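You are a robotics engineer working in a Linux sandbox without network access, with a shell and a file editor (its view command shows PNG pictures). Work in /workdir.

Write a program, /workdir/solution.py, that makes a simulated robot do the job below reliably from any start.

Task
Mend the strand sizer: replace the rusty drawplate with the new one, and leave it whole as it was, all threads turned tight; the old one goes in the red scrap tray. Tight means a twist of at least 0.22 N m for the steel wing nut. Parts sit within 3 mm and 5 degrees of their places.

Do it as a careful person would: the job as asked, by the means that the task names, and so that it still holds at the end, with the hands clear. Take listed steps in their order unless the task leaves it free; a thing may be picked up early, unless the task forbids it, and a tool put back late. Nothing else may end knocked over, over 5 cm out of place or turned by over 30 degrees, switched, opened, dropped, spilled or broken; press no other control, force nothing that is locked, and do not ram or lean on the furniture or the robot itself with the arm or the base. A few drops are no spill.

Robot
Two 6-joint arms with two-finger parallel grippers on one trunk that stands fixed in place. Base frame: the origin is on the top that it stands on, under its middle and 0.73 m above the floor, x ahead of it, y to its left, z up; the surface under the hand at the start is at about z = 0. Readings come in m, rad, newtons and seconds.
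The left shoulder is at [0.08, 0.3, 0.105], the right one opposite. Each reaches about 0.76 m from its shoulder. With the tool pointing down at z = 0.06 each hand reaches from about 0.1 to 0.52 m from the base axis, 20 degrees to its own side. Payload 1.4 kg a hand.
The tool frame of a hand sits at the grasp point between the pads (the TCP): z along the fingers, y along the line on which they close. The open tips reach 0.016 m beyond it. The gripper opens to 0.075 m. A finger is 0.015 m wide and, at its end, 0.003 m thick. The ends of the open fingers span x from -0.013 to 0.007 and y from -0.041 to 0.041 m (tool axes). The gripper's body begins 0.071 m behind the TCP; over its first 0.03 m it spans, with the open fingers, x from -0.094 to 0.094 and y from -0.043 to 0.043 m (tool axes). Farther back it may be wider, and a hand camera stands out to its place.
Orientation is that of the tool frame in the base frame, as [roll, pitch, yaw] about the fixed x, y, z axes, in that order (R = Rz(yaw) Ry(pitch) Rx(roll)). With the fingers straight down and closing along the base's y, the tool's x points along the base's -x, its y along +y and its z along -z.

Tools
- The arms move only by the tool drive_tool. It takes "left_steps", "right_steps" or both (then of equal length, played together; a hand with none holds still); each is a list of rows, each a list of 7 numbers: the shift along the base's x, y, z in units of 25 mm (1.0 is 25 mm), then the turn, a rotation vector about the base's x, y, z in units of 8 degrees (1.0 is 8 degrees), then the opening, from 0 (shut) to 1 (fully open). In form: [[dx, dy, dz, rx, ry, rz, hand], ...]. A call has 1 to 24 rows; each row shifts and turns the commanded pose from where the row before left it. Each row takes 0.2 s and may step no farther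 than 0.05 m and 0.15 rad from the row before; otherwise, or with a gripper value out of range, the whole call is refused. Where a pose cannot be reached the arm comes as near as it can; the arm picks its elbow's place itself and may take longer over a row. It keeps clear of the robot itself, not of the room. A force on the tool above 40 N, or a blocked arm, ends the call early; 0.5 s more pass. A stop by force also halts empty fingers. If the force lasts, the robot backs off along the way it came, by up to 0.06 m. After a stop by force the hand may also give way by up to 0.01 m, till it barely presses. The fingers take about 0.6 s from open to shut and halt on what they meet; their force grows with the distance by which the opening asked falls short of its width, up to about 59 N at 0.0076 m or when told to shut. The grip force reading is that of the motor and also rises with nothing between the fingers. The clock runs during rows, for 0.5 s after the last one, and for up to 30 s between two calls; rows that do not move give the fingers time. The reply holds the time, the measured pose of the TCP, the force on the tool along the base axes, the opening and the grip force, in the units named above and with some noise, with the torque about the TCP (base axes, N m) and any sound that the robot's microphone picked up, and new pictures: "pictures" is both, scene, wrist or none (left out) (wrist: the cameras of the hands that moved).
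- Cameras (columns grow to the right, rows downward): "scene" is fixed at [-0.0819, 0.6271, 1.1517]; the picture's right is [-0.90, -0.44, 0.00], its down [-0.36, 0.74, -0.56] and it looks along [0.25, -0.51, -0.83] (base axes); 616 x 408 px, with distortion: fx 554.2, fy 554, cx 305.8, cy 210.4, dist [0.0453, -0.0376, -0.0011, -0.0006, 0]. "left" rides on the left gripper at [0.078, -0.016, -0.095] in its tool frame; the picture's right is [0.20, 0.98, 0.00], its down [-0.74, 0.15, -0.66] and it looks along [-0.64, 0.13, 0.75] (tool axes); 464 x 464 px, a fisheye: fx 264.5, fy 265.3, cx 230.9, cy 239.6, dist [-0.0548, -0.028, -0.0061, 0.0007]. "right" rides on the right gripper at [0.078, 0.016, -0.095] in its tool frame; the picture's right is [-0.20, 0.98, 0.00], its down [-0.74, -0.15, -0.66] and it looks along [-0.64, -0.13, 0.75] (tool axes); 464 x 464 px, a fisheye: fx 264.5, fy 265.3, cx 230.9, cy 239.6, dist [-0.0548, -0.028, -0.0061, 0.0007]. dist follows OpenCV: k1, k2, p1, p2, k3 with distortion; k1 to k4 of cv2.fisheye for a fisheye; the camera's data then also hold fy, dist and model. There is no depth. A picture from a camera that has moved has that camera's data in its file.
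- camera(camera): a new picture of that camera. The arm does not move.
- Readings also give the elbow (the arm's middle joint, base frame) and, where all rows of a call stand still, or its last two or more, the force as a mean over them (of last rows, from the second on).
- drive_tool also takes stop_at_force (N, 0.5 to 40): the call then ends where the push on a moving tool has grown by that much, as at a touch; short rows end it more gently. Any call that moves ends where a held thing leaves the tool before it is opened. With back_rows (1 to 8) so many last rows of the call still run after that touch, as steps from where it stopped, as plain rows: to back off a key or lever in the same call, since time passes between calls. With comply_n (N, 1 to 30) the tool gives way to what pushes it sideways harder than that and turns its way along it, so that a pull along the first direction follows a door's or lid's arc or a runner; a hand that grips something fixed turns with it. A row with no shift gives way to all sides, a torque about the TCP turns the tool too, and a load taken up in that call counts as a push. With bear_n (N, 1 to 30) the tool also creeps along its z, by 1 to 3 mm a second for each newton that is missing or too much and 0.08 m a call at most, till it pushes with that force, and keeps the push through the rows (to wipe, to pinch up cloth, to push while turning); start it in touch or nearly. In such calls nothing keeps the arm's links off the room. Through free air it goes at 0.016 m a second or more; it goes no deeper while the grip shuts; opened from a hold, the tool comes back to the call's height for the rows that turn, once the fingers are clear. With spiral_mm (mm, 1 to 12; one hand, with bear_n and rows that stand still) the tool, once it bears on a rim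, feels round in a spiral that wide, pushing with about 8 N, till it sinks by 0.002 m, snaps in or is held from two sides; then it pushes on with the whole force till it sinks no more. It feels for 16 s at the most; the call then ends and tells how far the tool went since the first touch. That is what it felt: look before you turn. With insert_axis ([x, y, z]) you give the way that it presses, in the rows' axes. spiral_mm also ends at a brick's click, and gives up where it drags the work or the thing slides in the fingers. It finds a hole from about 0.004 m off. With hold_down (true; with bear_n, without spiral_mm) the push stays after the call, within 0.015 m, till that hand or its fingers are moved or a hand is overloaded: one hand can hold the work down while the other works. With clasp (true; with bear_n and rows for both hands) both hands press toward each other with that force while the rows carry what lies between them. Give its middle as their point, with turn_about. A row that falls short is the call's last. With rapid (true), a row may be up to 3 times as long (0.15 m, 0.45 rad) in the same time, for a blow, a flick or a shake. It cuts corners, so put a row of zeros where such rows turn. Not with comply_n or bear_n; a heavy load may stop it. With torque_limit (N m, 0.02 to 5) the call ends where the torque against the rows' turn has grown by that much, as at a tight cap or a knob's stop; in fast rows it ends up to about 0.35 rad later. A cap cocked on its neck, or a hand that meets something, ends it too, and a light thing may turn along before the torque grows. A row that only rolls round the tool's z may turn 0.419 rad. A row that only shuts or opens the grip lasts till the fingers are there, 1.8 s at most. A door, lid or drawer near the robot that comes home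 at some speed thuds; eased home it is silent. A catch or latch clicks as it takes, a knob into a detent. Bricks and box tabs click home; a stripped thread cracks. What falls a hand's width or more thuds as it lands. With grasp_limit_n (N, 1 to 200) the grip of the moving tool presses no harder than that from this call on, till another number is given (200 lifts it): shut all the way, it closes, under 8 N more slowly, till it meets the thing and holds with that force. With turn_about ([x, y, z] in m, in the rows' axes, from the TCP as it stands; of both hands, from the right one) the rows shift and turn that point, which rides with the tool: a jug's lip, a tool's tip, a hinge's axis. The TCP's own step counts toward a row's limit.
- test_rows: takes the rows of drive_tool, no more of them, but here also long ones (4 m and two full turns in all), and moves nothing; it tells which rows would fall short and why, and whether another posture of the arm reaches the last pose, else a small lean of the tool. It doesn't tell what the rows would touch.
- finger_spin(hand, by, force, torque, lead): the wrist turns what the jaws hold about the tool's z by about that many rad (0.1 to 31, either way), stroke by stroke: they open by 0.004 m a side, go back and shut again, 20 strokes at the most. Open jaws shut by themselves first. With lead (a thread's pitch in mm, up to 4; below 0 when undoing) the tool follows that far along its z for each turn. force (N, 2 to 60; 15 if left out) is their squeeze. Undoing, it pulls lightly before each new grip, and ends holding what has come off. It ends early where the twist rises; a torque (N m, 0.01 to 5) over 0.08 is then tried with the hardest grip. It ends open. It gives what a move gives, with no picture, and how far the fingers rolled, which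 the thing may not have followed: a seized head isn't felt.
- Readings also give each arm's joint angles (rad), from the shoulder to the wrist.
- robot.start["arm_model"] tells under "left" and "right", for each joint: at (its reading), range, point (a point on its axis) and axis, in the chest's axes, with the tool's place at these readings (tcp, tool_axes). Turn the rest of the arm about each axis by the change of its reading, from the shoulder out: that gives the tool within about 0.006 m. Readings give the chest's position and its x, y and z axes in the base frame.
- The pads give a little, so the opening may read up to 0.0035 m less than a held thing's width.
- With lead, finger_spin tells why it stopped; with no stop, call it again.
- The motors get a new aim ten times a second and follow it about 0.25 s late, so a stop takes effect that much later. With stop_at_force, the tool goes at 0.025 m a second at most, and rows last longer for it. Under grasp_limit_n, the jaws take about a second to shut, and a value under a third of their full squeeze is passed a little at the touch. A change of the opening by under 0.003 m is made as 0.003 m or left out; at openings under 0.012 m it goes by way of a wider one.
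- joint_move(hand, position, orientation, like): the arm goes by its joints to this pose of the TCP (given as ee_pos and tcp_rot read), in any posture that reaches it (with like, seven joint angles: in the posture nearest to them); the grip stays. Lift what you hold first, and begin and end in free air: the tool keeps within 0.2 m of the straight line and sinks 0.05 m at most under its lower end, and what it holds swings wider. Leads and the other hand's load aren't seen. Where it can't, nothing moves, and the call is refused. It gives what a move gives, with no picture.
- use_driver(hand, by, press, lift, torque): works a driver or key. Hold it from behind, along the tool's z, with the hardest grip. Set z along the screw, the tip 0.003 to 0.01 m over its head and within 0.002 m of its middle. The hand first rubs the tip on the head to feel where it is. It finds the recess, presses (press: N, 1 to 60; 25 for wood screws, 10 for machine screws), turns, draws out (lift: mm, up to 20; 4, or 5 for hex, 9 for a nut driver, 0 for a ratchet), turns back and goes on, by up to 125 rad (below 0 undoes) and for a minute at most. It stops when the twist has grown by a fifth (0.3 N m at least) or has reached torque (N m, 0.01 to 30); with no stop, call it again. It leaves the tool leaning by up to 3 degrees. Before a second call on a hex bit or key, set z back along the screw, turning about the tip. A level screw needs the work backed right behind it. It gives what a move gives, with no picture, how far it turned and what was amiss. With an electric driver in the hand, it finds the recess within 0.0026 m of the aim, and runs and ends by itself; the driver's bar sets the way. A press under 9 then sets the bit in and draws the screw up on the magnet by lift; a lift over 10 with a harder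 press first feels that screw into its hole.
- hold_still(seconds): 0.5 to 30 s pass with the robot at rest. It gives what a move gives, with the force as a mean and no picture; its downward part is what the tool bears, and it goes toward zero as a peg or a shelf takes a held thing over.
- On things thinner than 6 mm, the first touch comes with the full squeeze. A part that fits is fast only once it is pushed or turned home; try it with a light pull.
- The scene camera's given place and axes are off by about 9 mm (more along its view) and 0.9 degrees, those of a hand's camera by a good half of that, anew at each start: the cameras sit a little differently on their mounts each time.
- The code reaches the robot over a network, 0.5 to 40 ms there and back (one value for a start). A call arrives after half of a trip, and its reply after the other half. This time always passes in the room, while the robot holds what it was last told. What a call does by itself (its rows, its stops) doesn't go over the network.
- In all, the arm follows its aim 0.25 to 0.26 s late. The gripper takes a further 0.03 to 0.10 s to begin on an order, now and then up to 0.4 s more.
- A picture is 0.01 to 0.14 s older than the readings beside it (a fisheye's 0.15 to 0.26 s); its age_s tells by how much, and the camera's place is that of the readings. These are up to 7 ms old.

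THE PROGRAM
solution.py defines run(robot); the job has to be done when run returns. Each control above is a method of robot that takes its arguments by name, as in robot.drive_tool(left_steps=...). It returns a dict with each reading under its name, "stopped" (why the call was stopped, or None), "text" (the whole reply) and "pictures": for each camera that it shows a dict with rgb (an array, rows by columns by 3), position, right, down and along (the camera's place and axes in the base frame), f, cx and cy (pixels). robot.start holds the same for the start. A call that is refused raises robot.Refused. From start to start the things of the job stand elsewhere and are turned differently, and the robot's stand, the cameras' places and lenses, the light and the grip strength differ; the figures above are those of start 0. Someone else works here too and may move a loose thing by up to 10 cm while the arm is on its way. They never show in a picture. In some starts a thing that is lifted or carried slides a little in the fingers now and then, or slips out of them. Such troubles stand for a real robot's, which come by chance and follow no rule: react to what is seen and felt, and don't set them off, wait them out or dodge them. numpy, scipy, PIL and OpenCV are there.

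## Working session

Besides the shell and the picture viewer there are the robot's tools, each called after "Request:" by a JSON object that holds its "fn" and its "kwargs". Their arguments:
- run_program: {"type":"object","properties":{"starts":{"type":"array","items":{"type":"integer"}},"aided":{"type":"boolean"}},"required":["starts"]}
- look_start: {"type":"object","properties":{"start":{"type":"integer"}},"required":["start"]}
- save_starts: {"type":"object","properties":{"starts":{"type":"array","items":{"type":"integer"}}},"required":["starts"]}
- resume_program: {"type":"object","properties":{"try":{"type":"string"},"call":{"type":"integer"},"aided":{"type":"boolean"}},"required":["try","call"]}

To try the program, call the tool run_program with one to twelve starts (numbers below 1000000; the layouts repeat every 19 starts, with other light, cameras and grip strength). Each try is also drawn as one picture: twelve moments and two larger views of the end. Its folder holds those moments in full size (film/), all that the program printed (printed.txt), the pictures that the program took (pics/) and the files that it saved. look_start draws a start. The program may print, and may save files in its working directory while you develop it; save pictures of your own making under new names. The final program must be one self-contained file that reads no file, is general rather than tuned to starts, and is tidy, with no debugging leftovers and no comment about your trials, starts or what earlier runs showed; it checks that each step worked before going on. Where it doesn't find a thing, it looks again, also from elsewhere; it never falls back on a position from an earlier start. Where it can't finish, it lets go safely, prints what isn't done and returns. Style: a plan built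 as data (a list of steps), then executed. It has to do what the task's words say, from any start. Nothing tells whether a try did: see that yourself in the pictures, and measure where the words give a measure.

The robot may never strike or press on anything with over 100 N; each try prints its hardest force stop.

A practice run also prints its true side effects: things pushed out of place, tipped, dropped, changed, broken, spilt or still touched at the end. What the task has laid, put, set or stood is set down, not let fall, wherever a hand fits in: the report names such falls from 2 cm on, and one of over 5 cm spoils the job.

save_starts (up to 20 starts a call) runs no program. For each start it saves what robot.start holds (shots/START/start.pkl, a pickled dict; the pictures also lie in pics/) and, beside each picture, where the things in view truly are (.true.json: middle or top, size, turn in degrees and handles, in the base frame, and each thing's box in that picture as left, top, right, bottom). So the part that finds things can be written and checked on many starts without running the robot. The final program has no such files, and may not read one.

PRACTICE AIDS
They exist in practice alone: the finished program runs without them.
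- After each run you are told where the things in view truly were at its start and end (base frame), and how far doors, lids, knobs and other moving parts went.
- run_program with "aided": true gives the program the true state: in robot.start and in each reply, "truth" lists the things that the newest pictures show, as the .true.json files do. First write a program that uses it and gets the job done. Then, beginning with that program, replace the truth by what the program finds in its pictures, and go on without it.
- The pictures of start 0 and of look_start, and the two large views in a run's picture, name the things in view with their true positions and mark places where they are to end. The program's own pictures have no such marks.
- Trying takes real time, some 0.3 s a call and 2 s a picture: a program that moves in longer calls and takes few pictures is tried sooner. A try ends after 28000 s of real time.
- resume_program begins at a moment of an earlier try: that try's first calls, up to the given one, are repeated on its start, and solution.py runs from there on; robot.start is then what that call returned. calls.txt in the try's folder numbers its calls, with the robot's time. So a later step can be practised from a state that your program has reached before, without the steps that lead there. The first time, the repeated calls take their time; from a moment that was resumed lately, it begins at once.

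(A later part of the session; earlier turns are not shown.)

```bash
cd /workdir && cat src/g_job.py
```

```text
from f_bench import *  # dev


# ---------------------------------------------------------------- moving about

REST_HEIGHT, VIEW_HEIGHT, BERTH = 0.165, 0.185, 9 * MM


def swept(tools, gap, load=None, held=None):
    """Points all over a hand and its load, at each of these tool poses."""
    points = np.vstack([hand_points(gap)] + ([carry(held, load.points)] if load else []))
    return np.vstack([carry(tool, points) for tool in tools])


class Mover:
    """Takes the hands about the bench, one at a time, and looks for things."""

    def __init__(self, robot):
        self.robot, self.bench = robot, Bench()
        self.arms = [Arm(robot, side) for side in ("left", "right")]

    def nearest(self, at):
        return min(self.arms, key=lambda arm: arm.polar(pose(at))[1])

    def travel(self, arm, goal):
        for other in self.arms:
            if other is not arm:
                self.rest(other)
        self.go(arm, goal)

    def crowding(self, arm, tools):
        """By how much, in sum, the hand and its load come too close to the bench and its things at these poses."""
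        points = swept(tools, arm.gap, arm.load, arm.held)
        return (BERTH - np.minimum(self.bench.clearances(points, arm.load), points[:, 2])).clip(0).sum()

    def route(self, arm, goal):
        """The lowest level way round the shoulder to above a pose that is not crowded, or else the least crowded."""
        start, best, least = arm.tool, None, np.inf
        ends, lowest = (arm.polar(start), arm.polar(goal)), max(start[2, 3], goal[2, 3])
        way, turn = np.linalg.norm((goal - start)[:2, 3]), np.linalg.norm((ends[1] - ends[0])[2:])
        stations = np.linspace(*ends, 3 + 2 * int(max(way / 0.022, turn / 0.3)))
        bow = np.outer(np.sin(np.linspace(0, np.pi, len(stations))), (0, 1, 0, 0, 0))
        for outward, height in product((0, -0.08, 0.05), np.arange(lowest, max(lowest + MM, 0.196), 0.006)):
            path = [arm.at_polar(height, *station) for station in stations + outward * bow]
            if self.crowding(arm, path) < 0.9 * least:
                with suppress(Trouble):
                    path = [arm.eased(tool)[0] for tool in path]
                    if (crowding := self.crowding(arm, path)) < 0.9 * least:
                        best, least = path, crowding
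            if not least:
                break
        return best, least

    def go(self, arm, goal):
        """Go up, round the shoulder and down to a pose."""
        path, arm.resting = self.route(arm, goal)[0], False
        if path is None:
            raise Trouble(f"the {arm.side} arm finds no way")
        legs = [path[:1]] if path[0][2, 3] > arm.tool[2, 3] + 4 * MM else []
        legs += [path[2::2], [goal]] if path[0][2, 3] > goal[2, 3] + 4 * MM else [[*path[2:-1:2], goal]]
        for leg in legs:
            arm.unhindered(arm.move(*leg, stride=0.028 if arm.load else 0.035))
        arm.reckon_anew()

    def rest(self, arm):
        if not arm.resting:
            self.go(arm, arm.drawn_in(REST_HEIGHT, -10 * DEG, 0))
            arm.resting = True

    def withdraw(self):
        for arm in self.arms:
            self.rest(arm)

    def scene_view(self):
        self.withdraw()
        view = View(self.robot.camera(camera="scene")["pictures"]["scene"])
        view.pose = self.arms[0].stand @ view.read
        return view

    def sweep(self, arm):
        """Pictures from a raised hand, from the robot's middle round to the hand's own side."""
        for roll in (45, -25, -90):
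            self.travel(arm, arm.drawn_in(VIEW_HEIGHT, 45 * DEG, roll * DEG))
            yield self.bench.look(arm)

    def close_views(self, at, size):
        """Pictures of something of this size at a point, from close by and from three sides."""
        arm, views = self.nearest(at), []
        azimuth, radius = arm.polar(pose(at))[:2]
        for roll in (-60, 0, 60):
            for height in np.arange(min(at[2] + 0.045 + size / 2, REST_HEIGHT), 0.2, 0.01):
                tool = arm.at_polar(height, azimuth, np.clip(radius, 0.14, 0.45), roll * DEG) @ pose(EX * -0.02)
                if arm.strain(tool) < 0.5 and self.bench.clearance(swept(arm.eased(tool)[:1], 0.075)) > 15 * MM:
                    self.travel(arm, tool)
                    if arm.grip < 1 and not arm.load:
                        arm.open(0.075)
                    views.append(self.bench.look(arm))
                    break
        return views

    def views(self):
        """Pictures of the whole bench, from one place after another."""
        yield self.scene_view()
        for arm in self.arms:
            yield from self.sweep(arm)

    def find(self, thing, view=None):
        """Find the tray or the rack anywhere in a picture, or else anywhere on the bench."""
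        if not (view and self.bench.find(view, thing) or any(self.bench.find(view, thing) for view in self.views())):
            raise Trouble(f"the {thing.name} is nowhere to be seen")

    def find_sizer(self):
        bench = self.bench
        for view in self.views():
            fit = spot(view, bench.landmark()[0], "green", 94 * MM, bench.parts["clamp bar"].size[:2], least=0.4)
            if fit:
                eye, seen = view.pose[:3, 3], fit.found[:3, 3]
                sizer = pose(eye + (seen - eye) * eye[2] / (eye[2] - seen[2]), upright(fit.found))
                for arm in self.arms:
                    arm.anchor(sizer, on_top(20 * MM, 2 * DEG, 2 * MM))
                bench.sizer.place, bench.robot.place = pose(), inv(sizer)
                view.pose = inv(sizer) @ view.pose
                bench.bare |= plain_cells(view)[0]
                return
        raise Trouble("the sizer is nowhere to be seen")

    def survey(self):
        """Find the sizer, the tray, the rack with the new plate, and the bench's bare places."""
        bench = self.bench
        if bench.sizer.place is None:
            for arm in self.arms:
                bench.know_fingers(arm, View(self.robot.start["pictures"][arm.side]))
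            self.find_sizer()
        views = []
        for arm in self.arms:
            for view in self.sweep(arm):
                bench.find(view, bench.rack if arm.side == "right" else bench.tray)
                views.append(view)
        bench.find_leaflet(views)
        bench.robot.place = motion(np.mean([arm.state[arm.STAND] for arm in self.arms], axis=0)) @ self.arms[0].stand
        for thing in (bench.rack, bench.tray):
            if thing.place is None:
                self.find(thing)

    def within_reach(self, at):
        ahead = carry(inv(self.bench.robot.place), at)[0]
        return ahead > 0.08 and 0.11 < self.nearest(at).polar(pose(at))[1] < 0.56

    def tours(self, part):
        """Sets of pictures that between them show all places where a part may have got to."""
        yield self.close_views(np.r_[part.last_known[:2], 0.06], part.size.max())
        for arm in sorted(self.arms, key=lambda arm: arm is not self.nearest(part.last_known)):
            yield list(self.sweep(arm))
        for at in box((0, 0.1), both(0.09), [0.11]):
            yield self.close_views(np.array(at), part.size.max())
        yield [self.scene_view()]

    def in_seat(self, part, seat, play):
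        """Whether a part has fallen into a seat close to where it was lost, or has got caught there."""
        if np.linalg.norm((part.last_known - seat[:3, 3])[:2]) > 0.04:
            return False
        views = self.close_views(carry(seat, part.middle), part.size.max())
        if part.thin:
            return any(self.bench.seated(view, part, seat, play) for view in views)
        return self.bench.identify(views, part, [seat @ spin(yaw * DEG) for yaw in range(0, 180 if part.pieces is NUT else 1, 12)])

    def seek(self, part):
        """Find a part that has slipped or was moved. It may be in its seat, or lie anywhere and anyhow."""
        bench, size, tried = self.bench, part.size.max(), []
        if self.in_seat(part, part.seat, 0.5 * MM) or part is bench.new and self.in_seat(part, bench.rack.place @ RACKED, 6 * MM):
            return
        for views in self.tours(part):
            oddities = [(area / (0.1 + np.linalg.norm((at - part.last_known)[:2])), at) for view in views
                        for area, at in bench.oddities(view, part) if area > size * part.size[2] / 8 and self.within_reach(at)]
            for _, at in sorted(oddities, key=lambda oddity: -oddity[0])[:4]:
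                if all(np.linalg.norm((at - other)[:2]) > 0.2 * size + 5 * MM for other in tried):
                    tried.append(at)
                    close = self.close_views(at, size)
                    spots = [spot for view in close for _, spot in bench.oddities(view, part)]
                    spots = [spot for spot in spots if np.linalg.norm((spot - at)[:2]) < 0.5 * size + 0.015]
                    if spots and bench.identify(close, part, bench.guesses(part, np.median(spots, axis=0))):
                        return
        raise Trouble(f"the {part.name} is nowhere to be seen")


# ---------------------------------------------------------------- taking and placing parts

class Handler(Mover):
    """Takes parts, and sets them down on the bench or into their places."""

    def holder(self, part):
        return next((arm for arm in self.arms if arm.load is part), None)

    def choose(self, part, *places):
        """The arm and the grasp that serve best to take a part and to bring it to these places."""
        bench, charted, floor = self.bench, self.bench.charted(), part.lowest(part.place) - 0.3 * MM
        # These two are modelled too large, so a slight overlap with them is only a drawback.
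        rough = [thing for thing in (bench.robot, bench.leaflet) if thing.place is not None]

        def cost(arm, grasp, place):
            first = place @ grasp.tool
            roll, points = abs(arm.polar(first)[2]), swept([first], grasp.opening)
            if first[2, 2] > -0.72 or roll > MOST_ROLL - 5 * DEG or points[:, 2].min() < floor:
                return np.inf
            room, loose = bench.clearance(points + EZ * 2 * MM, part, *rough), np.min([thing.distance(points) for thing in rough], 0)
            if room < 0.5 * MM or (loose == 0).mean() > 0.1:
                return np.inf
            room = min(room, loose.min())
            tools = [place @ grasp.tool for place in places]
            if part.round or grasp.makeshift:
                tools = [arm.at_polar(tool[2, 3], *arm.polar(tool)[:2]) for tool in tools]
            onward = sum(4 * arm.strain(tool) + 0.3 * arm.polar(tool)[1] for tool in tools)
            if grasp.makeshift:
                left = tipping(self.stance(part, grasp, inv(grasp.tool)))
                onward = min(onward, 1) + grasp.makeshift + 3 * max(0, left - 30 * DEG) * (not part.thin)
            return (4 * arm.strain(first) + 0.3 * arm.polar(first)[1] + onward
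                    + 0.01 * roll + slant(first) + 3 * abs(grasp.tool[1, 3])
                    + 20 * max(0, 12 * MM - room) + 200 * max(0, 3 * MM - room) + 30 * (loose == 0).mean()
                    + sum(0.5 * (np.linalg.norm(six_of(inv(tool) @ first) / np.repeat([0.01, 0.2], 3)) < 1) for tool in part.tried)
                    + (not part.mounted) * (1 - at_cells(charted, points[points[:, 2] < first[2, 3] + 0.11]).mean()))

        least, best = np.inf, None
        for grasp in part.grasps + ([] if part.mounted else sorted(part.makeshifts(), key=lambda grasp: grasp.makeshift)):
            turns = [0] if part.round or part.mounted or grasp.makeshift else [0, np.pi]
            for arm, turn in product(self.arms, turns) if grasp.makeshift < least else ():
                value = cost(arm, grasp, part.place @ spin(turn))
                if value < least:
                    least, best = value, (arm, grasp, part.place @ spin(turn))
        if best is None:
            bench.forget(part)
            raise Trouble(f"no hand gets at the {part.name}")
        arm, grasp, part.place = best
        return arm, grasp

    @staticmethod
    def beyond(part, place, tool, way):
        """The shift this way that takes the fingertips from round a part to just clear of it and of its stud."""
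        points = carry(place, part.shape.corners)
        if part.round and place[2, 3] > POST_TOP:
            points = np.vstack([points, [*place[:2, 3], STUD_TOP]])
        return way * (((points - tool[:3, 3]) @ way).max() + TIP + 10 * MM)

    def above(self, part, place, tool):
        return self.beyond(part, place, tool, unit(EZ - tool[:3, 1] * tool[2, 1]))

    def way_out(self, part, place, tool):
        """The poses by which the hand leaves a part. A finger that lies under it goes out level, so as not to lift it."""
        if abs(tool[2, 1]) < 0.5:
            return [shifted(tool, self.above(part, place, tool))]
        clear = shifted(tool, self.beyond(part, place, tool, unit(tool[:3, 2] * (-1, -1, 0))) + EZ * MM)
        return [clear, shifted(clear, EZ * 0.02), shifted(levelled(clear), EZ * 0.045)]

    def reach_for(self, arm, part, grasp):
        """Bring the open fingers round a part, steering by pictures."""
        rise = self.above(part, part.place, part.place @ grasp.tool)
        self.travel(arm, shifted(part.place @ grasp.tool, rise))
        arm.open(grasp.opening)
        self.watch(arm, part)
        arm.settle(shifted(part.place @ grasp.tool, rise), 2 * MM)
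        arm.unhindered(arm.creep(shifted(part.place @ grasp.tool, unit(rise) * 2 * MM), 12 * MM, stop_at_force=25))
        self.watch(arm, part, strict=not grasp.makeshift)
        arm.settle(part.place @ grasp.tool, MM)

    def watch(self, arm, part, strict=True):
        """Take a picture, and see where exactly a loose part is."""
        view = self.bench.look(arm)
        if not (part.mounted or self.bench.follow(view, part)) and strict:
            self.bench.forget(part)
            raise Trouble(f"the {part.name} is not where it was")

    @staticmethod
    def grip(arm, part, grasp):
        arm.open(grasp.width + 4 * MM, max(grasp.width - 9 * MM, 0), grasp_limit_n=200)
        if not max(-4.5 * MM, 0.7 * MM - grasp.width) < arm.gap - grasp.width < 2 * MM:
            raise Trouble(f"the fingers did not close on the {part.name}")

    def lift(self, arm, part, grasp, place):
        """Draw a gripped part straight up from a place till it is free, and see how it has come along."""
        arm.load, arm.grasp, arm.held = part, grasp, inv(arm.tool) @ place
        self.draw_up(arm)
        self.bench.look(arm)

    @staticmethod
    def draw_up(arm):
        part, place = arm.load, arm.tool @ arm.held
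        threaded = np.linalg.norm((place - part.home)[:2, 3]) < 0.01
        rise = part.entry + 10 * MM - place[2, 3] if threaded else min(0.026, REST_HEIGHT - arm.tool[2, 3])
        if rise > 2 * MM:
            arm.unhindered(arm.creep(shifted(arm.tool, EZ * rise), 8 * MM, stop_at_force=30))

    def pick(self, part, *places):
        """The arm that holds a part, after picking it up if none does."""
< truncated lines 293-387 >
            good = known & (least > 12 * MM) & (roll < 100 * DEG) & (inward < 0.2)
            options += [(value, shifted(place, at)) for value, at in zip(cost[good], cells[good])]
        awkward = []
        for _, place in sorted(options, key=lambda option: option[0]):
            if len(awkward) > 4 or any(np.linalg.norm((place - other)[:2, 3]) < 0.04 for other in awkward):
                continue
            tool = place @ inv(held)
            tools = [shifted(levelled(tool), EZ * 0.03), shifted(tool, EZ * 0.02), tool, *self.way_out(part, place, tool)]
            if bench.clearance(swept(tools, grasp.opening), part) > 18 * MM and max(map(arm.strain, tools)) < 0.1 * DEG:
                if arm.load is not part or self.route(arm, tools[0])[1] == 0:
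                    return place
                awkward.append(place)
        if awkward:
            return awkward[0]
        raise Trouble(f"there is no bare place for the {part.name}")

    def set_down(self, arm, place, leeway=6 * MM):
        """Lower the load from just above a place till it bears there."""
        arm.settle(shifted(place @ inv(arm.held), EZ * 0.015), 2 * MM)
        if self.lower(arm, place @ inv(arm.held), 8 * MM) > leeway:
            self.bench.bare &= np.linalg.norm(GRID - place[:3, 3], axis=2) > arm.load.size.max()
            raise Trouble(f"something is in the way of the {arm.load.name}")

    def park(self, arm):
        """Set the load down on the bench. The bar's place is kept free for it."""
        part, bar, reserved = arm.load, self.bench.parts["clamp bar"], []
        if bar.mounted:
            porter, grasp = self.choose(bar, self.freed(bar))
            reserved = [copy(bar)]
            reserved[0].place = self.parking(porter, bar, grasp, inv(grasp.tool))
        place = self.parking(arm, part, arm.grasp, arm.held, reserved)
        self.travel(arm, shifted(levelled(place @ inv(arm.held)), EZ * 0.03))
        self.bench.look(arm)
        self.set_down(arm, place)
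        place = arm.tool @ arm.held
        if part.thin:
            self.lay_down(arm, place[:3, 0])
        else:
            self.release(arm, pose([*place[:2, 3], part.lowest(place)], upright(place)))
        self.watch(arm, part)

    @staticmethod
    def freed(part, by=6 * MM):
        """A part's place straight above its home, just free of the sizer."""
        return pose([*part.home[:2, 3], part.entry + by])

    def sidestep(self, arm):
        """Take a plate to the side of the sizer, so that it passes the studs at a distance."""
        beside = shifted(self.freed(arm.load, 10 * MM), EX * np.sign(arm.shoulder[0]) * 0.045)
        self.travel(arm, beside @ inv(arm.held))

    @staticmethod
    def aim(arm, place, aside=0.0):
        """The tool pose that brings the load to a place, or some mm aside. A round part keeps its turn."""
        if arm.load.round:
            place = pose(place[:3, 3], upright(arm.tool @ arm.held))
        return shifted(place, EY * aside * MM) @ inv(arm.held)

    def insert(self, arm, roll=0.0):
        """Bring the load over its place, line it up by pictures and lower it till it is seated. Where it catches,
        it is drawn up and tried anew, also a little to either side."""
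        part = arm.load
        over = self.freed(part, 10 * MM) @ inv(arm.held)
        if part.thin and np.linalg.norm((arm.tool - over)[:2, 3]) > 0.01:
            self.sidestep(arm)
        self.travel(arm, arm.at_polar(over[2, 3], *arm.polar(over)[:2], roll) if part.round else over)
        for aside in (0, 0, 1.5, -1.5) if part.round else (0, 0, 1.5, -1.5, 3, -3):
            for rise, within in ((7 * MM, MM), (4 * MM, 0.6 * MM)):
                self.bench.look(arm)
                arm.settle(self.aim(arm, self.freed(part, rise), aside), within)
            if (self.lower(arm, self.aim(arm, self.freed(part, -4 * MM), aside), 2 * MM) < MM
                    and self.lower(arm, self.aim(arm, part.seat)) < 3.5 * MM):
                return
            self.draw_up(arm)
        raise Trouble(f"the {part.name} does not go in")


# ---------------------------------------------------------------- the steps of the job

STROKE_END, WINGS_PASS = 90 * DEG, 64 * MM


class Job(Handler):

    def take_off(self, part):
        """Set a part on the bench, unless it stands there already."""
        if self.holder(part) or part.lowest(part.place) > 4 * MM or slant(part.place) > 3 * DEG:
            self.park(self.pick(part, self.freed(part)))

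    def put_on(self, part):
        if not part.mounted:
            arm = self.take(part, self.freed(part), part.home)
            self.insert(arm)
            self.release(arm, part.home)
            if not self.bench.seated(self.bench.look(arm), part, part.home):
                self.bench.forget(part)
                raise Trouble(f"the {part.name} does not sit in its place")
        part.place, part.mounted = part.home, True

    def in_tray(self, part):
        corners = carry(inv(self.bench.tray.place) @ part.place, part.shape.corners)
        return (abs(corners) < self.bench.tray.size * (0.5, 0.5, 1) + 5 * MM).all()

    def scrap(self, part):
        """Lay the plate in the tray. If it has fallen in, one try is made to lay it down anew."""
        if self.holder(part) or part.fell or not self.in_tray(part):
            part.fell = False
            arm = self.pick(part, *[self.freed(part)] * part.mounted, self.bench.tray.place)
            if np.linalg.norm(arm.tool[:2, 3]) < 0.03 and not arm.grasp.makeshift:
                self.sidestep(arm)
            self.into_tray(arm)
            self.watch(arm, part)
            if not self.in_tray(part):
                raise Trouble(f"the {part.name} does not lie in the tray")

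    def into_tray(self, arm):
        tray, stance = self.bench.tray, self.stance(arm.load, arm.grasp, arm.held)
        foot = pose((0 if arm.grasp.makeshift else -24 * MM, 0, 4 * MM))
        stand = min((foot @ spin(turn) @ stance for turn in (0, np.pi)),
                    key=lambda stand: abs(arm.polar(tray.place @ stand @ inv(arm.held))[2]))
        self.travel(arm, shifted(tray.place @ stand, EZ * 0.04) @ inv(arm.held))
        view = self.bench.look(arm)
        if not self.bench.follow(view, tray):
            self.find(tray, view)
            raise Trouble("the tray is not where it was")
        arm.settle(shifted(tray.place @ stand, EZ * 0.03) @ inv(arm.held), 2 * MM)
        if self.lower(arm, tray.place @ stand @ inv(arm.held), 8 * MM) > 12 * MM:
            raise Trouble("the plate did not reach the tray's floor")
        self.lay_down(arm, tray.place[:3, 0])

    # ---- the wing nuts

    @staticmethod
    def on_nut(arm, part, roll):
        at = carry(part.place, part.grasps[0].tool[:3, 3])
        return arm.at_polar(at[2], *arm.polar(pose(at))[:2], roll)

    def rolling(self, arm, part, to, lead=0.0):
        """The commands that roll the hand round a stud, rising by `lead` for each rad."""
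        start = arm.polar(arm.tool)[2]
        rolls = np.linspace(start, to, 2 + int(abs(to - start) / 0.402))[1:]
        return arm.way(arm.aim, [shifted(self.on_nut(arm, part, roll), EZ * lead * (roll - start)) for roll in rolls])

    def stroke(self, arm, part, to, limit):
        """Turn a gripped nut along its thread. Tells why the turn stopped short, or None."""
        start, lead = arm.polar(arm.tool)[2], PITCH / (2 * np.pi)
        stopped = arm.drive(self.rolling(arm, part, to, lead), torque_limit=limit)
        turned = arm.polar(arm.tool)[2] - start
        part.place = shifted(part.place @ spin(turned), EZ * lead * turned)
        return stopped

    def regrip(self, arm, part, roll):
        """Open wide, roll back over the wings and take the hub again."""
        aims = [arm.aim] + self.rolling(arm, part, roll)
        arm.unhindered(arm.drive(aims, [WINGS_PASS / 0.075] * len(aims)))
        self.grip(arm, part, part.grasps[0])

    @staticmethod
    def wing_roll(arm, part, way):
        """The roll at which the fingers lie along the wings, at the start of a stroke this way round."""
        roll = heading(part.place[:3, 0]) - arm.azimuth(part.place[:3, 3])
        return wrap(roll + way * 30 * DEG, np.pi) - way * 30 * DEG

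    def take_hub(self, part, way):
        """Take a nut that is on its stud by its hub. Where the wings were misjudged, a light grip finds the way."""
        arm, grasp = self.nearest(part.place[:3, 3]), part.grasps[0]
        over = self.above(part, part.place, part.place @ grasp.tool)
        self.travel(arm, shifted(self.on_nut(arm, part, self.wing_roll(arm, part, way)), over))
        arm.open(WINGS_PASS)
        self.bench.look(arm)
        roll = arm.polar(arm.tool)[2]
        arm.settle(shifted(self.on_nut(arm, part, roll), over), 2 * MM)
        arm.unhindered(arm.creep(shifted(self.on_nut(arm, part, roll), EZ * 2 * MM), 12 * MM, stop_at_force=25))
        self.bench.follow_nut(self.bench.look(arm), part)
        for _ in range(7):
            roll = self.wing_roll(arm, part, way)
            arm.unhindered(arm.drive(self.rolling(arm, part, roll)))
            arm.settle(self.on_nut(arm, part, roll), MM)
            arm.open(0, grasp_limit_n=8)
            if arm.gap < grasp.width - 6 * MM:
                self.bench.forget(part)
                raise Trouble(f"the {part.name} is not on its stud")
            if arm.gap < grasp.width + 1.5 * MM:
                self.grip(arm, part, grasp)
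                return arm
            arm.open(WINGS_PASS)
            part.place = part.place @ spin(27 * DEG)
        raise Trouble(f"the fingers do not get at the hub of the {part.name}")

    @staticmethod
    def comes_off(arm):
        """Whether the gripped nut follows a light pull."""
        start, aim = arm.tool, arm.aim
        arm.creep(shifted(start, EZ * 7 * MM), 3.5 * MM)
        if arm.tool[2, 3] - start[2, 3] > 4 * MM:
            return True
        arm.drive(arm.line(arm.aim, aim, 7 * MM))
        return False

    def unscrew(self, part):
        if part.mounted:
            arm = self.take_hub(part, 1)
            for _ in range(20):
                stopped = self.stroke(arm, part, STROKE_END, 0.35)
                if (stopped or part.place[2, 3] > THREAD_TOP - 2 * MM) and self.comes_off(arm):
                    self.lift(arm, part, part.grasps[0], shifted(self.bench.forget(part), EZ * 6 * MM))
                    break
                arm.unhindered(stopped)
                self.regrip(arm, part, -STROKE_END)
            else:
                raise Trouble(f"the {part.name} does not come off")
        self.take_off(part)

    def screw_on(self, part):
        if part.mounted:
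            arm = self.take_hub(part, -1)
        else:
            arm = self.take(part, self.freed(part))
            self.insert(arm, STROKE_END)
            arm.relax()
            part.place, part.mounted, arm.load = pose(part.seat[:3, 3], upright(arm.tool @ arm.held)), True, None
        for _ in range(20):
            if self.stroke(arm, part, -STROKE_END, 0.3):
                break
            self.regrip(arm, part, STROKE_END)
        else:
            raise Trouble(f"the {part.name} does not get tight")
        if part.place[2, 3] > part.home[2, 3] + 3 * MM:
            raise Trouble(f"the {part.name} stopped short of its collar")
        self.tighten(arm, part)
        arm.relax()
        arm.open(part.grasps[0].width + 6 * MM, WINGS_PASS)
        arm.unhindered(arm.move(shifted(arm.tool, self.above(part, part.place, arm.tool)), stride=0.015))
        self.bench.follow_nut(self.bench.look(arm), part)

    @staticmethod
    def tighten(arm, part):
        """Turn on in small steps till the twist is well over what is asked."""
        enough = max(arm.torque[2] + 0.35, 0.5)
        for _ in range(15):
            arm.unhindered(arm.drive([arm.aim @ spin(4 * DEG)] * 3))
            print('   tz', arm.torque[2], np.degrees(arm.polar(arm.tool)[2]))  # dev
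            if arm.torque[2] > enough:
                return
        raise Trouble(f"the {part.name} does not get tight")

    # ---- going through the plan

    def clear_hands(self):
        """Bring each working hand up into free air; an empty one opens first."""
        for arm in self.arms:
            if arm.load:
                self.draw_up(arm)
            elif not arm.resting:
                arm.open(min(arm.gap + 0.02, 0.075))
                arm.move(shifted(arm.tool, EZ * np.clip(0.155 - arm.tool[2, 3], 0.005, 0.05)), stride=0.015)
            if abs(arm.tool[2, 1]) > 0.5:
                arm.move(shifted(levelled(arm.tool), EZ * 0.01))

    def recover(self, afresh):
        """After a trouble: free the hands and find what is lost. To start `afresh`, a load is set down."""
        self.clear_hands()
        for arm in self.arms:
            if afresh and arm.load and not arm.load.thin:
                self.park(arm)
        for part in self.bench.parts.values():
            if part.place is None and not self.holder(part) and not (part is self.bench.new and self.bench.racked):
                self.seek(part)
                if part.off_seat() < 4 * MM:
                    part.place, part.mounted = pose(part.seat[:3, 3], part.place if part.round else None), True

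    def attempt(self, action, *arguments):
        """Do something, and anew after each trouble. Tells whether it is done."""
        for tried in range(8):
            try:
                if tried:
                    self.recover(afresh=tried % 3 == 0)
                action(*arguments)
                return True
            except (Trouble, self.robot.Refused, ValueError, cv2.error) as trouble:
                print(f"Trouble: {trouble}")
                import traceback; traceback.print_exc() if not isinstance(trouble, Trouble) else 0  # dev
        return False

    def let_go(self):
        """Set down what is held, and draw both hands back."""
        self.clear_hands()
        for arm in self.arms:
            if arm.load:
                self.park(arm)
        self.withdraw()


PLAN = [
    ("survey", None),
    ("unscrew", "right wing nut"),
    ("unscrew", "left wing nut"),
    ("take_off", "left collar"),
    ("take_off", "right collar"),
    ("take_off", "clamp bar"),
    ("scrap", "rusty plate"),
    ("put_on", "new plate"),
    ("put_on", "clamp bar"),
    ("put_on", "right collar"),
    ("put_on", "left collar"),
    ("screw_on", "left wing nut"),
    ("screw_on", "right wing nut"),
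    ("withdraw", None),
]


def run(robot):
    job = Job(robot)
    for index, (step, name) in enumerate(PLAN):
        if not job.attempt(getattr(job, step), *([job.bench.parts[name]] if name else [])):
            job.attempt(job.let_go)
            print("Not done:", "; ".join(f"{step} {name or ''}".replace("_", " ").strip() for step, name in PLAN[index:]))
            return
    print("The sizer is mended, and the rusty plate lies in the scrap tray.")
```

```bash
cd /workdir && sed -n 290,390p src/g_job.py
```

```text
    def pick(self, part, *places):
        """The arm that holds a part, after picking it up if none does."""
        if not self.holder(part):
            arm, grasp = self.choose(part, *places)
            part.tried.append(part.place @ grasp.tool)
            self.reach_for(arm, part, grasp)
            place = self.bench.forget(part)
            self.grip(arm, part, grasp)
            self.lift(arm, part, grasp, place)
            part.tried = []
        return self.holder(part)

    def take(self, part, *places):
        """The arm that holds a part properly. One that lies awkwardly or far off is first set up near its home."""
        for _ in range(3):
            arm = self.pick(part, *places)
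            over = arm.at_polar(part.entry + 0.02, *arm.polar(part.home)[:2])
            stretched = part.round and arm is not self.nearest(part.home[:3, 3]) and arm.strain(over) > 3 * DEG
            if not (arm.grasp.makeshift or stretched):
                return arm
            self.park(arm)
        raise Trouble(f"no hand takes the {part.name} properly")

    @staticmethod
    def lower(arm, tool, beyond=5 * MM):
        """Go down to a pose and a little beyond, till the load bears. Tells how far above the pose that was."""
        near, stopped = shifted(tool, EZ * 5 * MM), None
        if arm.tool[2, 3] > near[2, 3] + 3 * MM:
            stopped = arm.creep(near, 8 * MM, stop_at_force=18)
        stopped = stopped or arm.creep(shifted(tool, -EZ * beyond), 2 * MM, stop_at_force=8)
        if stopped and "force" not in stopped:
            arm.unhindered(stopped)
        return arm.tool[2, 3] - tool[2, 3]

    def release(self, arm, place):
        """Let go of a load that comes to rest at this place, and draw the fingers clear of it."""
        part, grasp = arm.load, arm.grasp
        arm.relax()
        way = self.way_out(part, arm.tool @ arm.held, arm.tool)
        arm.load, part.place = None, place
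        if len(way) > 1:
            arm.open(grasp.width + 6 * MM)
        else:
            arm.open(grasp.width + 4 * MM, grasp.opening)
        arm.unhindered(arm.move(*way, stride=0.015))

    def lay_down(self, arm, toward):
        """Let go of a plate. One that stands on its edge sinks flat, leaning on a finger all the way."""
        part = arm.load
        if arm.grasp.makeshift:
            return self.release(arm, arm.tool @ arm.held)
        arm.relax()
        start, stand = arm.tool, upright(arm.tool @ arm.held)
        way = np.sign(stand[:3, 0] @ toward)
        tips, aims, gaps = start[2, 3] - stand[2, 3] - TIP, [], []
        for lean in np.repeat(np.arange(0, 91, 6), 2) * DEG:
            reach, height = part.size[2] * np.sin(lean), np.clip(part.size[2] * np.cos(lean) - 20 * MM, 6 * MM, tips)
            gap = 12 * MM + 63 * MM * np.sin(lean) ** 2
            shift = way * stand[:3, 0] * (reach + 2 * MM - gap / 2) * (lean > 0) + EZ * (height - tips)
            aims.append(arm.aim_for(shifted(start, shift)))
            gaps.append(gap / 0.075)
        arm.load, part.place = None, stand @ pose((way * 1.5 * MM, 0, 1.5 * MM), rot(EY * way * np.pi / 2))
        arm.unhindered(arm.drive(aims, gaps))
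        arm.unhindered(arm.move(shifted(arm.tool, EZ * 0.06), stride=0.015))

    @staticmethod
    def stance(part, grasp, held):
        """How a held part can be set down: upright, or as nearly so as the hand can lean. A flat plate stays flat."""
        tool, hand = inv(held), hand_points(grasp.width + 6 * MM)
        if part.thin:
            return part.laid(rot(EY * np.sign(tool[0, 2]) * np.pi / 2)) if grasp.makeshift else pose()
        lean, axis = np.arccos(np.clip(-tool[2, 2], -1, 1)), unit(np.cross(EZ, tool[:3, 2]))
        for most in np.arange(55 if part.round else 42, -1, -5) * DEG:
            place = part.laid(rot(axis * max(lean - most, 0)))
            if (carry(place @ tool, hand)[:, 2] > 0.1 * (TIP - hand[:, 2]) - MM).all():
                break
        return place

    def parking(self, arm, part, grasp, held, reserved=()):
        """A bare place for a part, close to where it is, with room for the hand."""
        bench, stance = self.bench, self.stance(part, grasp, held)
        room, charted = bench.elbow_room(list(reserved)), bench.charted()
        cells, lean = GRID[::4, ::4].reshape(-1, 3), slant(stance @ inv(held))
        offsets = (cells - arm.shoulder)[:, :2]
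        usable = (at_cells(room, cells) > 25 * MM) & (abs(np.linalg.norm(offsets, axis=1) - 0.28) < 0.12 - 0.03 * lean)
        usable &= carry(inv(bench.robot.place), cells)[:, 0] > 0.09
        cells, azimuths, options = cells[usable], heading(offsets[usable].T), []
        way = np.linalg.norm((cells - part.home[:3, 3])[:, :2], axis=1)
        for yaw in np.arange(-180, 180, 30 if part.round and lean < 0.3 else 15) * DEG:
            place = spin(yaw) @ stance
            tool = place @ inv(held)
            least = at_cells(room, cells[:, None] + carry(place, part.points)).min(1)
            hand = swept([tool], grasp.opening)[hand_points(0)[:, 2] > -0.11]
            known = at_cells(charted, cells[:, None] + hand).all(1)
            roll = abs(wrap(arm.polar(tool)[2] + arm.azimuth(tool[:3, 3]) - azimuths))
            inward = -lean * np.cos(heading(tool[:3, 2]) - azimuths)
            cost = way - 2 * least.clip(0, 0.04) + 0.01 * roll + 0.05 * inward
            good = known & (least > 12 * MM) & (roll < 100 * DEG) & (inward < 0.2)
            options += [(value, shifted(place, at)) for value, at in zip(cost[good], cells[good])]
        awkward = []
```

```bash
cd /workdir && cat src/f_bench.py
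```

```text
from e_arm import *  # dev


# ---------------------------------------------------------------- what is known of the bench

def on_top(shift, turn, rise=0.3 * MM):
    """The doubt of a thing that stands on a level top."""
    return spread(np.array([shift, shift, rise]), np.array([0.2 * DEG, 0.2 * DEG, turn]))


def at_cells(cells, points):
    """The values of a map of the bench under these points."""
    index = np.round((points[..., :2] + SPAN) / CELL).astype(int).clip(0, len(cells) - 1)
    return cells[index[..., 1], index[..., 0]]


def plain_cells(view):
    """The cells that show nothing but the bench's plain top, and those that show the brighter paper of the leaflet."""
    level, tinted = cv2.GaussianBlur(view.rgb.mean(2), (0, 0), 1.0), np.linalg.norm(view.tint, axis=2)
    near = view.overhead(level * (tinted < 0.13))[np.linalg.norm(GRID, axis=2) < 0.2]
    if (near > 60).sum() < 200:
        return np.zeros((2, *GRID.shape[:2]), bool)
    level /= np.median(near[near > 60])
    ripple = cv2.morphologyEx(level, cv2.MORPH_GRADIENT, np.ones((3, 3), np.uint8))
    masks = (tinted < 0.13) & (level > 0.6) & (level < 1.3) & (ripple < 0.14), (tinted < 0.25) & (level > 1.2)
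    close = np.linalg.norm(GRID - view.pose[:3, 3], axis=2) < 2.2 * view.pose[2, 3]
    bare, paper = (view.overhead(mask.astype(np.uint8)) * close for mask in masks)
    return cv2.morphologyEx(bare, cv2.MORPH_OPEN, np.ones((9, 9), np.uint8)) > 0, paper > 0


def patches(view, mask, height):
    """The patches of a mask, laid on a level plane: the middle, the long axis (as y) and the sides of each."""
    flat = cv2.morphologyEx(view.overhead(mask, height), cv2.MORPH_CLOSE, np.ones((3, 3), np.uint8))
    for contour in cv2.findContours(flat, cv2.RETR_EXTERNAL, cv2.CHAIN_APPROX_SIMPLE)[0]:
        middle, sides, angle = cv2.minAreaRect(contour)
        yaw = wrap(angle * DEG + (sides[0] > sides[1]) * np.pi / 2, np.pi)
        yield pose([*(np.array(middle) * CELL - SPAN), 0]) @ spin(yaw), (np.sort(sides) + 1) * CELL


def match(view, shape, seen, doubt, others, wide):
    """Fit a shape near a pose in the camera's frame. On a small shape, edges are sought close by only."""
    reaches = (8, 5, 3, 2, 1.5) if np.ptp(shape.corners, axis=0).max() > 0.06 else (4, 3, 2, 1.5)
    return Fit(view, shape, seen @ search([(view, seen, others)], shape, doubt) if wide else seen, doubt, others, reaches)


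def sighting(view, shape, place, doubt, others, wide=False):
    """Fit a shape near a pose on the bench. The fit's `found` is the pose at which it is seen."""
    seen = inv(view.pose) @ place
    doubt = doubt + moved_doubt(inv(seen), view.doubt)
    fit = match(view, shape, seen, doubt, view.among(others), wide)
    fit.found = view.pose @ fit.place
    return fit


def best_of(fits, least):
    good = (fit for fit in fits if fit.match >= least and fit.firm >= least / 2 and fit.count >= 15)
    return max(good, key=lambda fit: fit.match, default=None)


def spot(view, shape, colour, height, size, others=(), least=0.6):
    """Look for a shape anywhere in a picture, starting from the patches of a colour that have about this size."""
    guesses = [(abs(np.log(sides / size)).sum(), place) for place, sides in patches(view, view.coloured(colour), height)
               if 0.45 * size[1] < sides[1] < 1.6 * size[1] + 0.02 and 0.4 * size[0] < sides[0] < 2.5 * size[0] + 0.02
               and not any(other.colour == colour and other.distance(place[:3, 3]) < 8 * MM for other in others)]
    return best_of((sighting(view, shape, place, on_top(4 * MM + 0.05 * size[1], 6 * DEG), others, wide=True)
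                    for _, place in sorted(guesses, key=lambda guess: guess[0])[:3]), least)


class Bench:
    """Where the things are, in the sizer's frame, and which cells of the bench were seen bare."""

    def __init__(self):
        self.sizer, self.robot = Thing("sizer", FRAME + STUDS), Thing("robot", ROBOT, pose())
        self.tray, self.rack = Thing("scrap tray", TRAY, looks=TRAY_HULL), Thing("plate rack", RACK)
        self.leaflet = Thing("leaflet", LEAFLET)
        parts = [nut("right wing nut", -STUD_Y), nut("left wing nut", STUD_Y), collar("right collar", -STUD_Y),
                 collar("left collar", STUD_Y), bar("clamp bar"), plate("rusty plate", OLD_PLATE),
                 plate("new plate", NEW_PLATE)]
        self.parts = {part.name: part for part in parts}
        self.new = self.parts["new plate"]
        self.new.place, self.new.mounted, self.racked = None, False, True
        self.bare = np.zeros(GRID.shape[:2], bool)

    def things(self, *but):
        things = [self.sizer, self.tray, self.rack, self.leaflet, *self.parts.values()] if self.sizer.place is not None else []
        return [thing for thing in things if thing.place is not None and thing not in but]

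    def forget(self, part):
        """From now on, a part's place is not known. Tells the one that it had."""
        place, part.place, part.mounted = part.place, None, False
        part.last_known = carry(place, part.middle)
        self.racked &= part is not self.new
        return place

    def landmark(self):
        """The sizer with the parts on it that cannot turn, as one shape, and all other things."""
        fixed = [part for part in self.parts.values() if part.mounted and part.pieces is not NUT]
        pieces = [piece for part in fixed for piece in placed(part.pieces, part.place)]
        return Shape(*self.sizer.pieces, *pieces), self.things(self.sizer, *fixed)

    def clearances(self, points, *but):
        """How close each point comes to the things on the bench."""
        return np.min([thing.distance(points) for thing in [self.robot, *self.things()] if thing not in but], axis=0)

    def clearance(self, points, *but):
        return self.clearances(points, *but).min()

    def charted(self):
        """The cells of which it is known what stands there."""
        near = [thing.distance(GRID + EZ * thing.low[0, 2]) < 30 * MM for thing in self.things() if thing.place[2, 3] < 0.01]
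        return np.any([cv2.dilate(self.bare.astype(np.uint8), np.ones((5, 5), np.uint8)), *near], axis=0)

    def elbow_room(self, reserved):
        """How far each cell is from all that is not bare bench, or too close to a loose part."""
        free = self.bare & (self.robot.distance(GRID) > 15 * MM)
        for thing in self.things() + reserved:
            if thing.place[2, 3] < 0.01:
                free &= thing.distance(GRID) > (30 * MM if isinstance(thing, Part) else 5 * MM)
        return cv2.distanceTransform(free.astype(np.uint8), cv2.DIST_L2, 5) * CELL

    # ---- seeing

    @staticmethod
    def know_fingers(arm, view):
        """Learn from the fingers in a picture how the camera sits on the hand."""
        hand, doubt = arm.expect(arm.hand_at)
        fit = match(view, fingers(arm.gap), hand, doubt, [(PALM, hand)], np.trace(doubt[:3, :3]) > (2 * MM) ** 2)
        if fit.match > 0.6:
            arm.learn(arm.hand_at, fit)

    def look(self, arm):
        """Take a hand picture, and learn from it where the hand is and how it holds its load."""
        view = arm.picture()
        if arm.gap > 0.07:
            self.know_fingers(arm, view)
        view.blinds = [(fingers(arm.gap), arm.hand), (PALM, arm.hand)]
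        view.pose, view.doubt = arm.expect(arm.camera_at)
        if arm.load:
            self.feel(arm, view)
            view.blinds.append((arm.load.shape, arm.hand @ arm.held))
        if self.sizer.place is not None:
            self.locate(arm, view)
            self.bare |= plain_cells(view)[0]
        return view

    def locate(self, arm, view):
        shape, others = self.landmark()
        unsure = np.trace(view.doubt[:3, :3]) > (4 * MM) ** 2
        for wide in (True,) if unsure else (False, True):
            fit = sighting(view, shape, pose(), spread(0.5 * MM, 0.2 * DEG), others, wide)
            view.located = fit.match > 0.6 and fit.count > 80
            if view.located:
                arm.learn(lambda state: inv(arm.camera_at(state)), fit)
                view.pose, view.doubt = arm.expect(arm.camera_at)
            if view.located or len(fit.outline.points) < 100:
                return

    def feel(self, arm, view):
        """See how the load sits in the fingers: as it did, or a little aside, or else slid down and swung."""
        part, seen = arm.load, arm.hand @ arm.held
        others = view.among(self.things())
        for slid, (along, down, swing) in enumerate([(0.7, 0.25, 0.7), (1.5, 0.5, 1), (1.5, 4, 6)]):
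            doubt = spread(np.array([along, 0.4, down]) * MM, np.array([0.5, swing, 4 if part.round else 0.7]) * DEG)
            doubt = moved_doubt(pose(turn=inv(arm.held)), doubt)
            fit = best_of((match(view, part.shape, seen @ spin(turn), doubt, others, slid) for turn in part.wobble),
                          part.likeness)
            view.felt = fit is not None and (slid or np.linalg.norm((fit.place - seen)[:3, 3]) < 1.6 * MM)
            if view.felt:
                arm.held = inv(arm.hand) @ fit.place
                return

    def find_leaflet(self, views):
        """Find the foot of the standing leaflet: a strip of paper with bare bench before it and at its ends."""
        tally = sum(paper * 1.0 - bare for bare, paper in map(plain_cells, views)).clip(-1, 1).astype(np.float32)
        best, (depth, width, _) = 1.2, self.leaflet.size / 2
        reach = np.arange(-104, 105) * CELL
        for yaw in np.arange(0, 360, 3) * DEG:
            x, y, _ = np.moveaxis(carry(spin(-yaw), np.stack(np.meshgrid(reach, reach, [0]), -1)[:, :, 0]), -1, 0)
            foot = (abs(y) < width) & (abs(x - 0.02) < 0.02)
            rim = (abs(y) < width + 0.03) & (abs(x - 0.005) < 0.035) & ~foot
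            score = cv2.filter2D(tally, -1, foot / foot.sum() - rim / rim.sum(), borderType=cv2.BORDER_CONSTANT)
            if score.max() > best:
                best = score.max()
                self.leaflet.place = pose(GRID.reshape(-1, 3)[score.argmax()]) @ spin(yaw) @ pose(EX * depth)

    def looks(self, thing, place):
        return NEW_PLATE_STANDING if thing is self.new and slant(place) < 0.3 else thing.looks

    def outfit(self, thing):
        """What to look for to find a thing, and what else is about: the rack and its plate count as one."""
        if self.racked and thing in (self.rack, self.new):
            return self.rack, Shape(*RACK, *placed(NEW_PLATE, RACKED)), self.things(self.rack, self.new)
        return thing, self.looks(thing, thing.place), self.things(thing)

    def note(self, thing, fit):
        if fit:
            thing.place = upright(fit.found) if slant(fit.found) < 3 * DEG else fit.found
            if self.racked and thing is self.rack:
                self.new.place = thing.place @ RACKED
        return fit is not None

    def follow(self, view, thing):
        """Look for a thing about where it was."""
        thing, shape, others = self.outfit(thing)
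        for wide in (False, True):
            doubt = thing.doubt(thing.place, *((8 * MM, 6 * DEG, 3 * MM) if wide else (2 * MM, 2 * DEG, MM)))
            fits = (sighting(view, shape, thing.place @ spin(turn), doubt, others, wide) for turn in thing.wobble)
            if self.note(thing, best_of(fits, thing.likeness)):
                return True
        return False

    def find(self, view, thing):
        """Look for a thing anywhere in a picture."""
        thing, shape, others = self.outfit(thing)
        return self.note(thing, spot(view, shape, thing.colour, 0.6 * thing.size[2], np.sort(thing.size[:2]), others))

    def seated(self, view, part, seat, play=0.5 * MM):
        """Whether a part is seen to sit in a seat, which leaves it some play along its length."""
        doubt, shape = spread([0.5 * MM, play, 2 * MM], np.array([1.5, 1.5, 1]) * DEG), self.looks(part, seat)
        fits = [sighting(view, shape if part.thin else part.shape, seat, doubt, self.things(part), wide) for wide in (False, True)]
        fits = [fit for fit in fits if fit.match > 0.7 and fit.count > 25
                and (abs(carry(inv(seat) @ fit.found, part.points) - part.points) < (3 * MM, 2 * MM + 3 * play, 3 * MM)).all()]
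        return self.note(part, max(fits, key=lambda fit: fit.match, default=None))

    def follow_nut(self, view, part, turns=range(0, 180, 10)):
        """See how a nut stands on its stud."""
        doubt = on_top(0.3 * MM, 5 * DEG, 2 * MM)
        fit = best_of((sighting(view, part.shape, part.place @ spin(turn * DEG), doubt, self.things(part)) for turn in turns), part.likeness)
        if fit:
            part.place = pose([*part.home[:2, 3], fit.found[2, 3]], upright(fit.found))
        return fit is not None

    # ---- looking for a part that has slipped or was moved

    def expected(self, view):
        """What each second pixel should show: the point, how far it is, and its colour (-1 for the bench)."""
        pixels = np.stack(np.meshgrid(*[np.arange(0, count, 2.0) for count in view.size]), axis=-1)
        rays, things = view.rays(pixels.reshape(-1, 2)), view.among([self.robot, *self.things()])
        depth, colour = np.hstack([cast(things, some) for some in np.array_split(rays, 12)])
        ways = rays @ view.pose[:3, :3].T
        floor = view.pose[2, 3] / np.maximum(-ways[:, 2], 1e-3)
        colour, depth = np.where(floor < depth, -1, colour), np.minimum(depth, floor)
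        colour[~view.shows(pixels).ravel() | (-ways[:, 2] < 0.55)] = COLOURS.index("black")
        return [values.reshape(pixels.shape[:2] + values.shape[1:])
                for values in (view.pose[:3, 3] + ways * depth[:, None], depth, colour)]

    def oddities(self, view, part):
        """Where a picture shows something that could be this part, and no known thing: areas and points."""
        points, depth, colour = self.expected(view)

        def within(codes, margin):
            return cv2.erode(np.isin(colour, codes).astype(np.uint8), np.ones((margin, margin), np.uint8))

        others = [COLOURS.index(name) for name in ("wood", "green", "red") if name != part.colour]
        if part.colour == "steel":
            grey = cv2.erode((np.linalg.norm(view.tint, axis=2) < 0.2).astype(np.uint8), np.ones((3, 3), np.uint8))
            edges = cv2.morphologyEx(np.log(view.smooth.mean(2) + 20), cv2.MORPH_GRADIENT, np.ones((3, 3), np.uint8))
            odd = grey[::2, ::2] * (((edges[::2, ::2] - 0.09) / 0.1).clip(0, 1) * within([-1], 5) + within(others, 3))
            odd *= (colour != -1) | at_cells(self.charted(), points)
        else:
            odd = view.coloured(part.colour)[::2, ::2] * within([-1, *others], 3)
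        area = odd * (2 * depth / view.focal[0]) ** 2 * (abs(points) < 0.45).all(-1)
        points, area, found = points[area > 0], area[area > 0], []
        while len(area) and len(found) < 3:
            seeds = points[::1 + len(points) // 300]
            near = np.linalg.norm((seeds[:, None] - points)[..., :2], axis=2) < 0.6 * part.size.max()
            near = near[(near @ area).argmax()]
            middle = np.average(points[near], 0, area[near])
            found.append((area[near].sum(), np.r_[middle[:2], np.median(points[near, 2])]))
            points, area = points[~near], area[~near]
        return [(size, at) for size, at in found if size > (8 * MM) ** 2]

    def tops(self, at, reach):
        """The heights of the level tops near a point on which something could lie."""
        around = at + np.array(box(*[(-reach, 0, reach)] * 2, [0]))
        heights = np.zeros(len(around))
        for thing in self.things(self.leaflet):
            inside = carry(inv(thing.place), around)[:, None, :2]
            under = ((inside > thing.low[:, :2]) & (inside < thing.high[:, :2])).all(2)
            under &= (thing.high - thing.low)[:, :2].min(1) > 10 * MM
            heights = np.maximum(heights, (under * (thing.high[:, 2] + thing.place[2, 3])).max(1) * (thing.place[2, 2] > 0.99))
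        return np.unique(heights.round(3))

    def guesses(self, part, at):
        """The poses in which a part could lie near a point."""
        return [pose([*at[:2], height]) @ spin(yaw * DEG) @ part.laid(turn)
                for height in self.tops(at, 0.08 * part.size.max() + 2 * MM)
                for turn, period in part.rests for yaw in range(0, period, 12)]

    def identify(self, views, part, guesses):
        """Find out from close pictures whether a part lies near one of these poses."""
        step = max(part.size.max() / 40, MM)
        others = [thing for thing in self.things(part) if thing.distance(guesses[0][:3, 3]) < part.size.max()]
        shifts, ranking = np.array(box(*[np.arange(-10, 11) * step] * 2, [0])), []
        for guess in guesses if views else ():
            places = np.tile(guess, (len(shifts), 1, 1))
            places[:, :3, 3] += shifts
            lines = [Outline(view, part.looks, inv(view.pose) @ guess, view.among(others), 150) for view in views]
            score = sum((likeness(line, inv(line.view.pose) @ places, 1.5 * step / MM)
                         for line in lines if len(line.points) > 20), np.zeros(len(places))) / len(views)
            ranking.append((score.max(), places[score.argmax()]))
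        best, found = 0, None
        for score, place in sorted(ranking, key=lambda guess: -guess[0])[:6 if part.round else 4]:
            if not part.round:
                sights = [(view, inv(view.pose) @ place, view.among(others)) for view in views]
                place = place @ search(sights, part.looks, part.doubt(place, 2 * step, 5 * DEG, 3 * step, 9 * DEG), 7, 600)
            doubt = part.doubt(place, 1.5 * MM, 5 * DEG, MM, 2 * DEG)
            fits = [sighting(view, part.looks, place, doubt, self.things(part)) for view in views]
            seen = np.mean([min(fit.match, 3 * fit.firm) for fit in fits if len(fit.outline.points) > 20] or 0)
            print('      guess', round(score, 2), np.round([(fit.match, fit.firm, fit.count) for fit in fits], 2).tolist(), (place[:3, 3] / MM).round(), np.degrees(np.arccos(place[2, 2].clip(-1, 1))).round()) if DEBUG else 0  # dev
            fit = max(fits, key=lambda fit: fit.match * fit.count)
            if seen > 0.3 + 0.25 * part.likeness and seen + score > best and part.lowest(fit.found) > -6 * MM:
                best, found = seen + score, fit
        self.last = best, found  # dev
        return self.note(part, found)
DEBUG = False  # dev
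```

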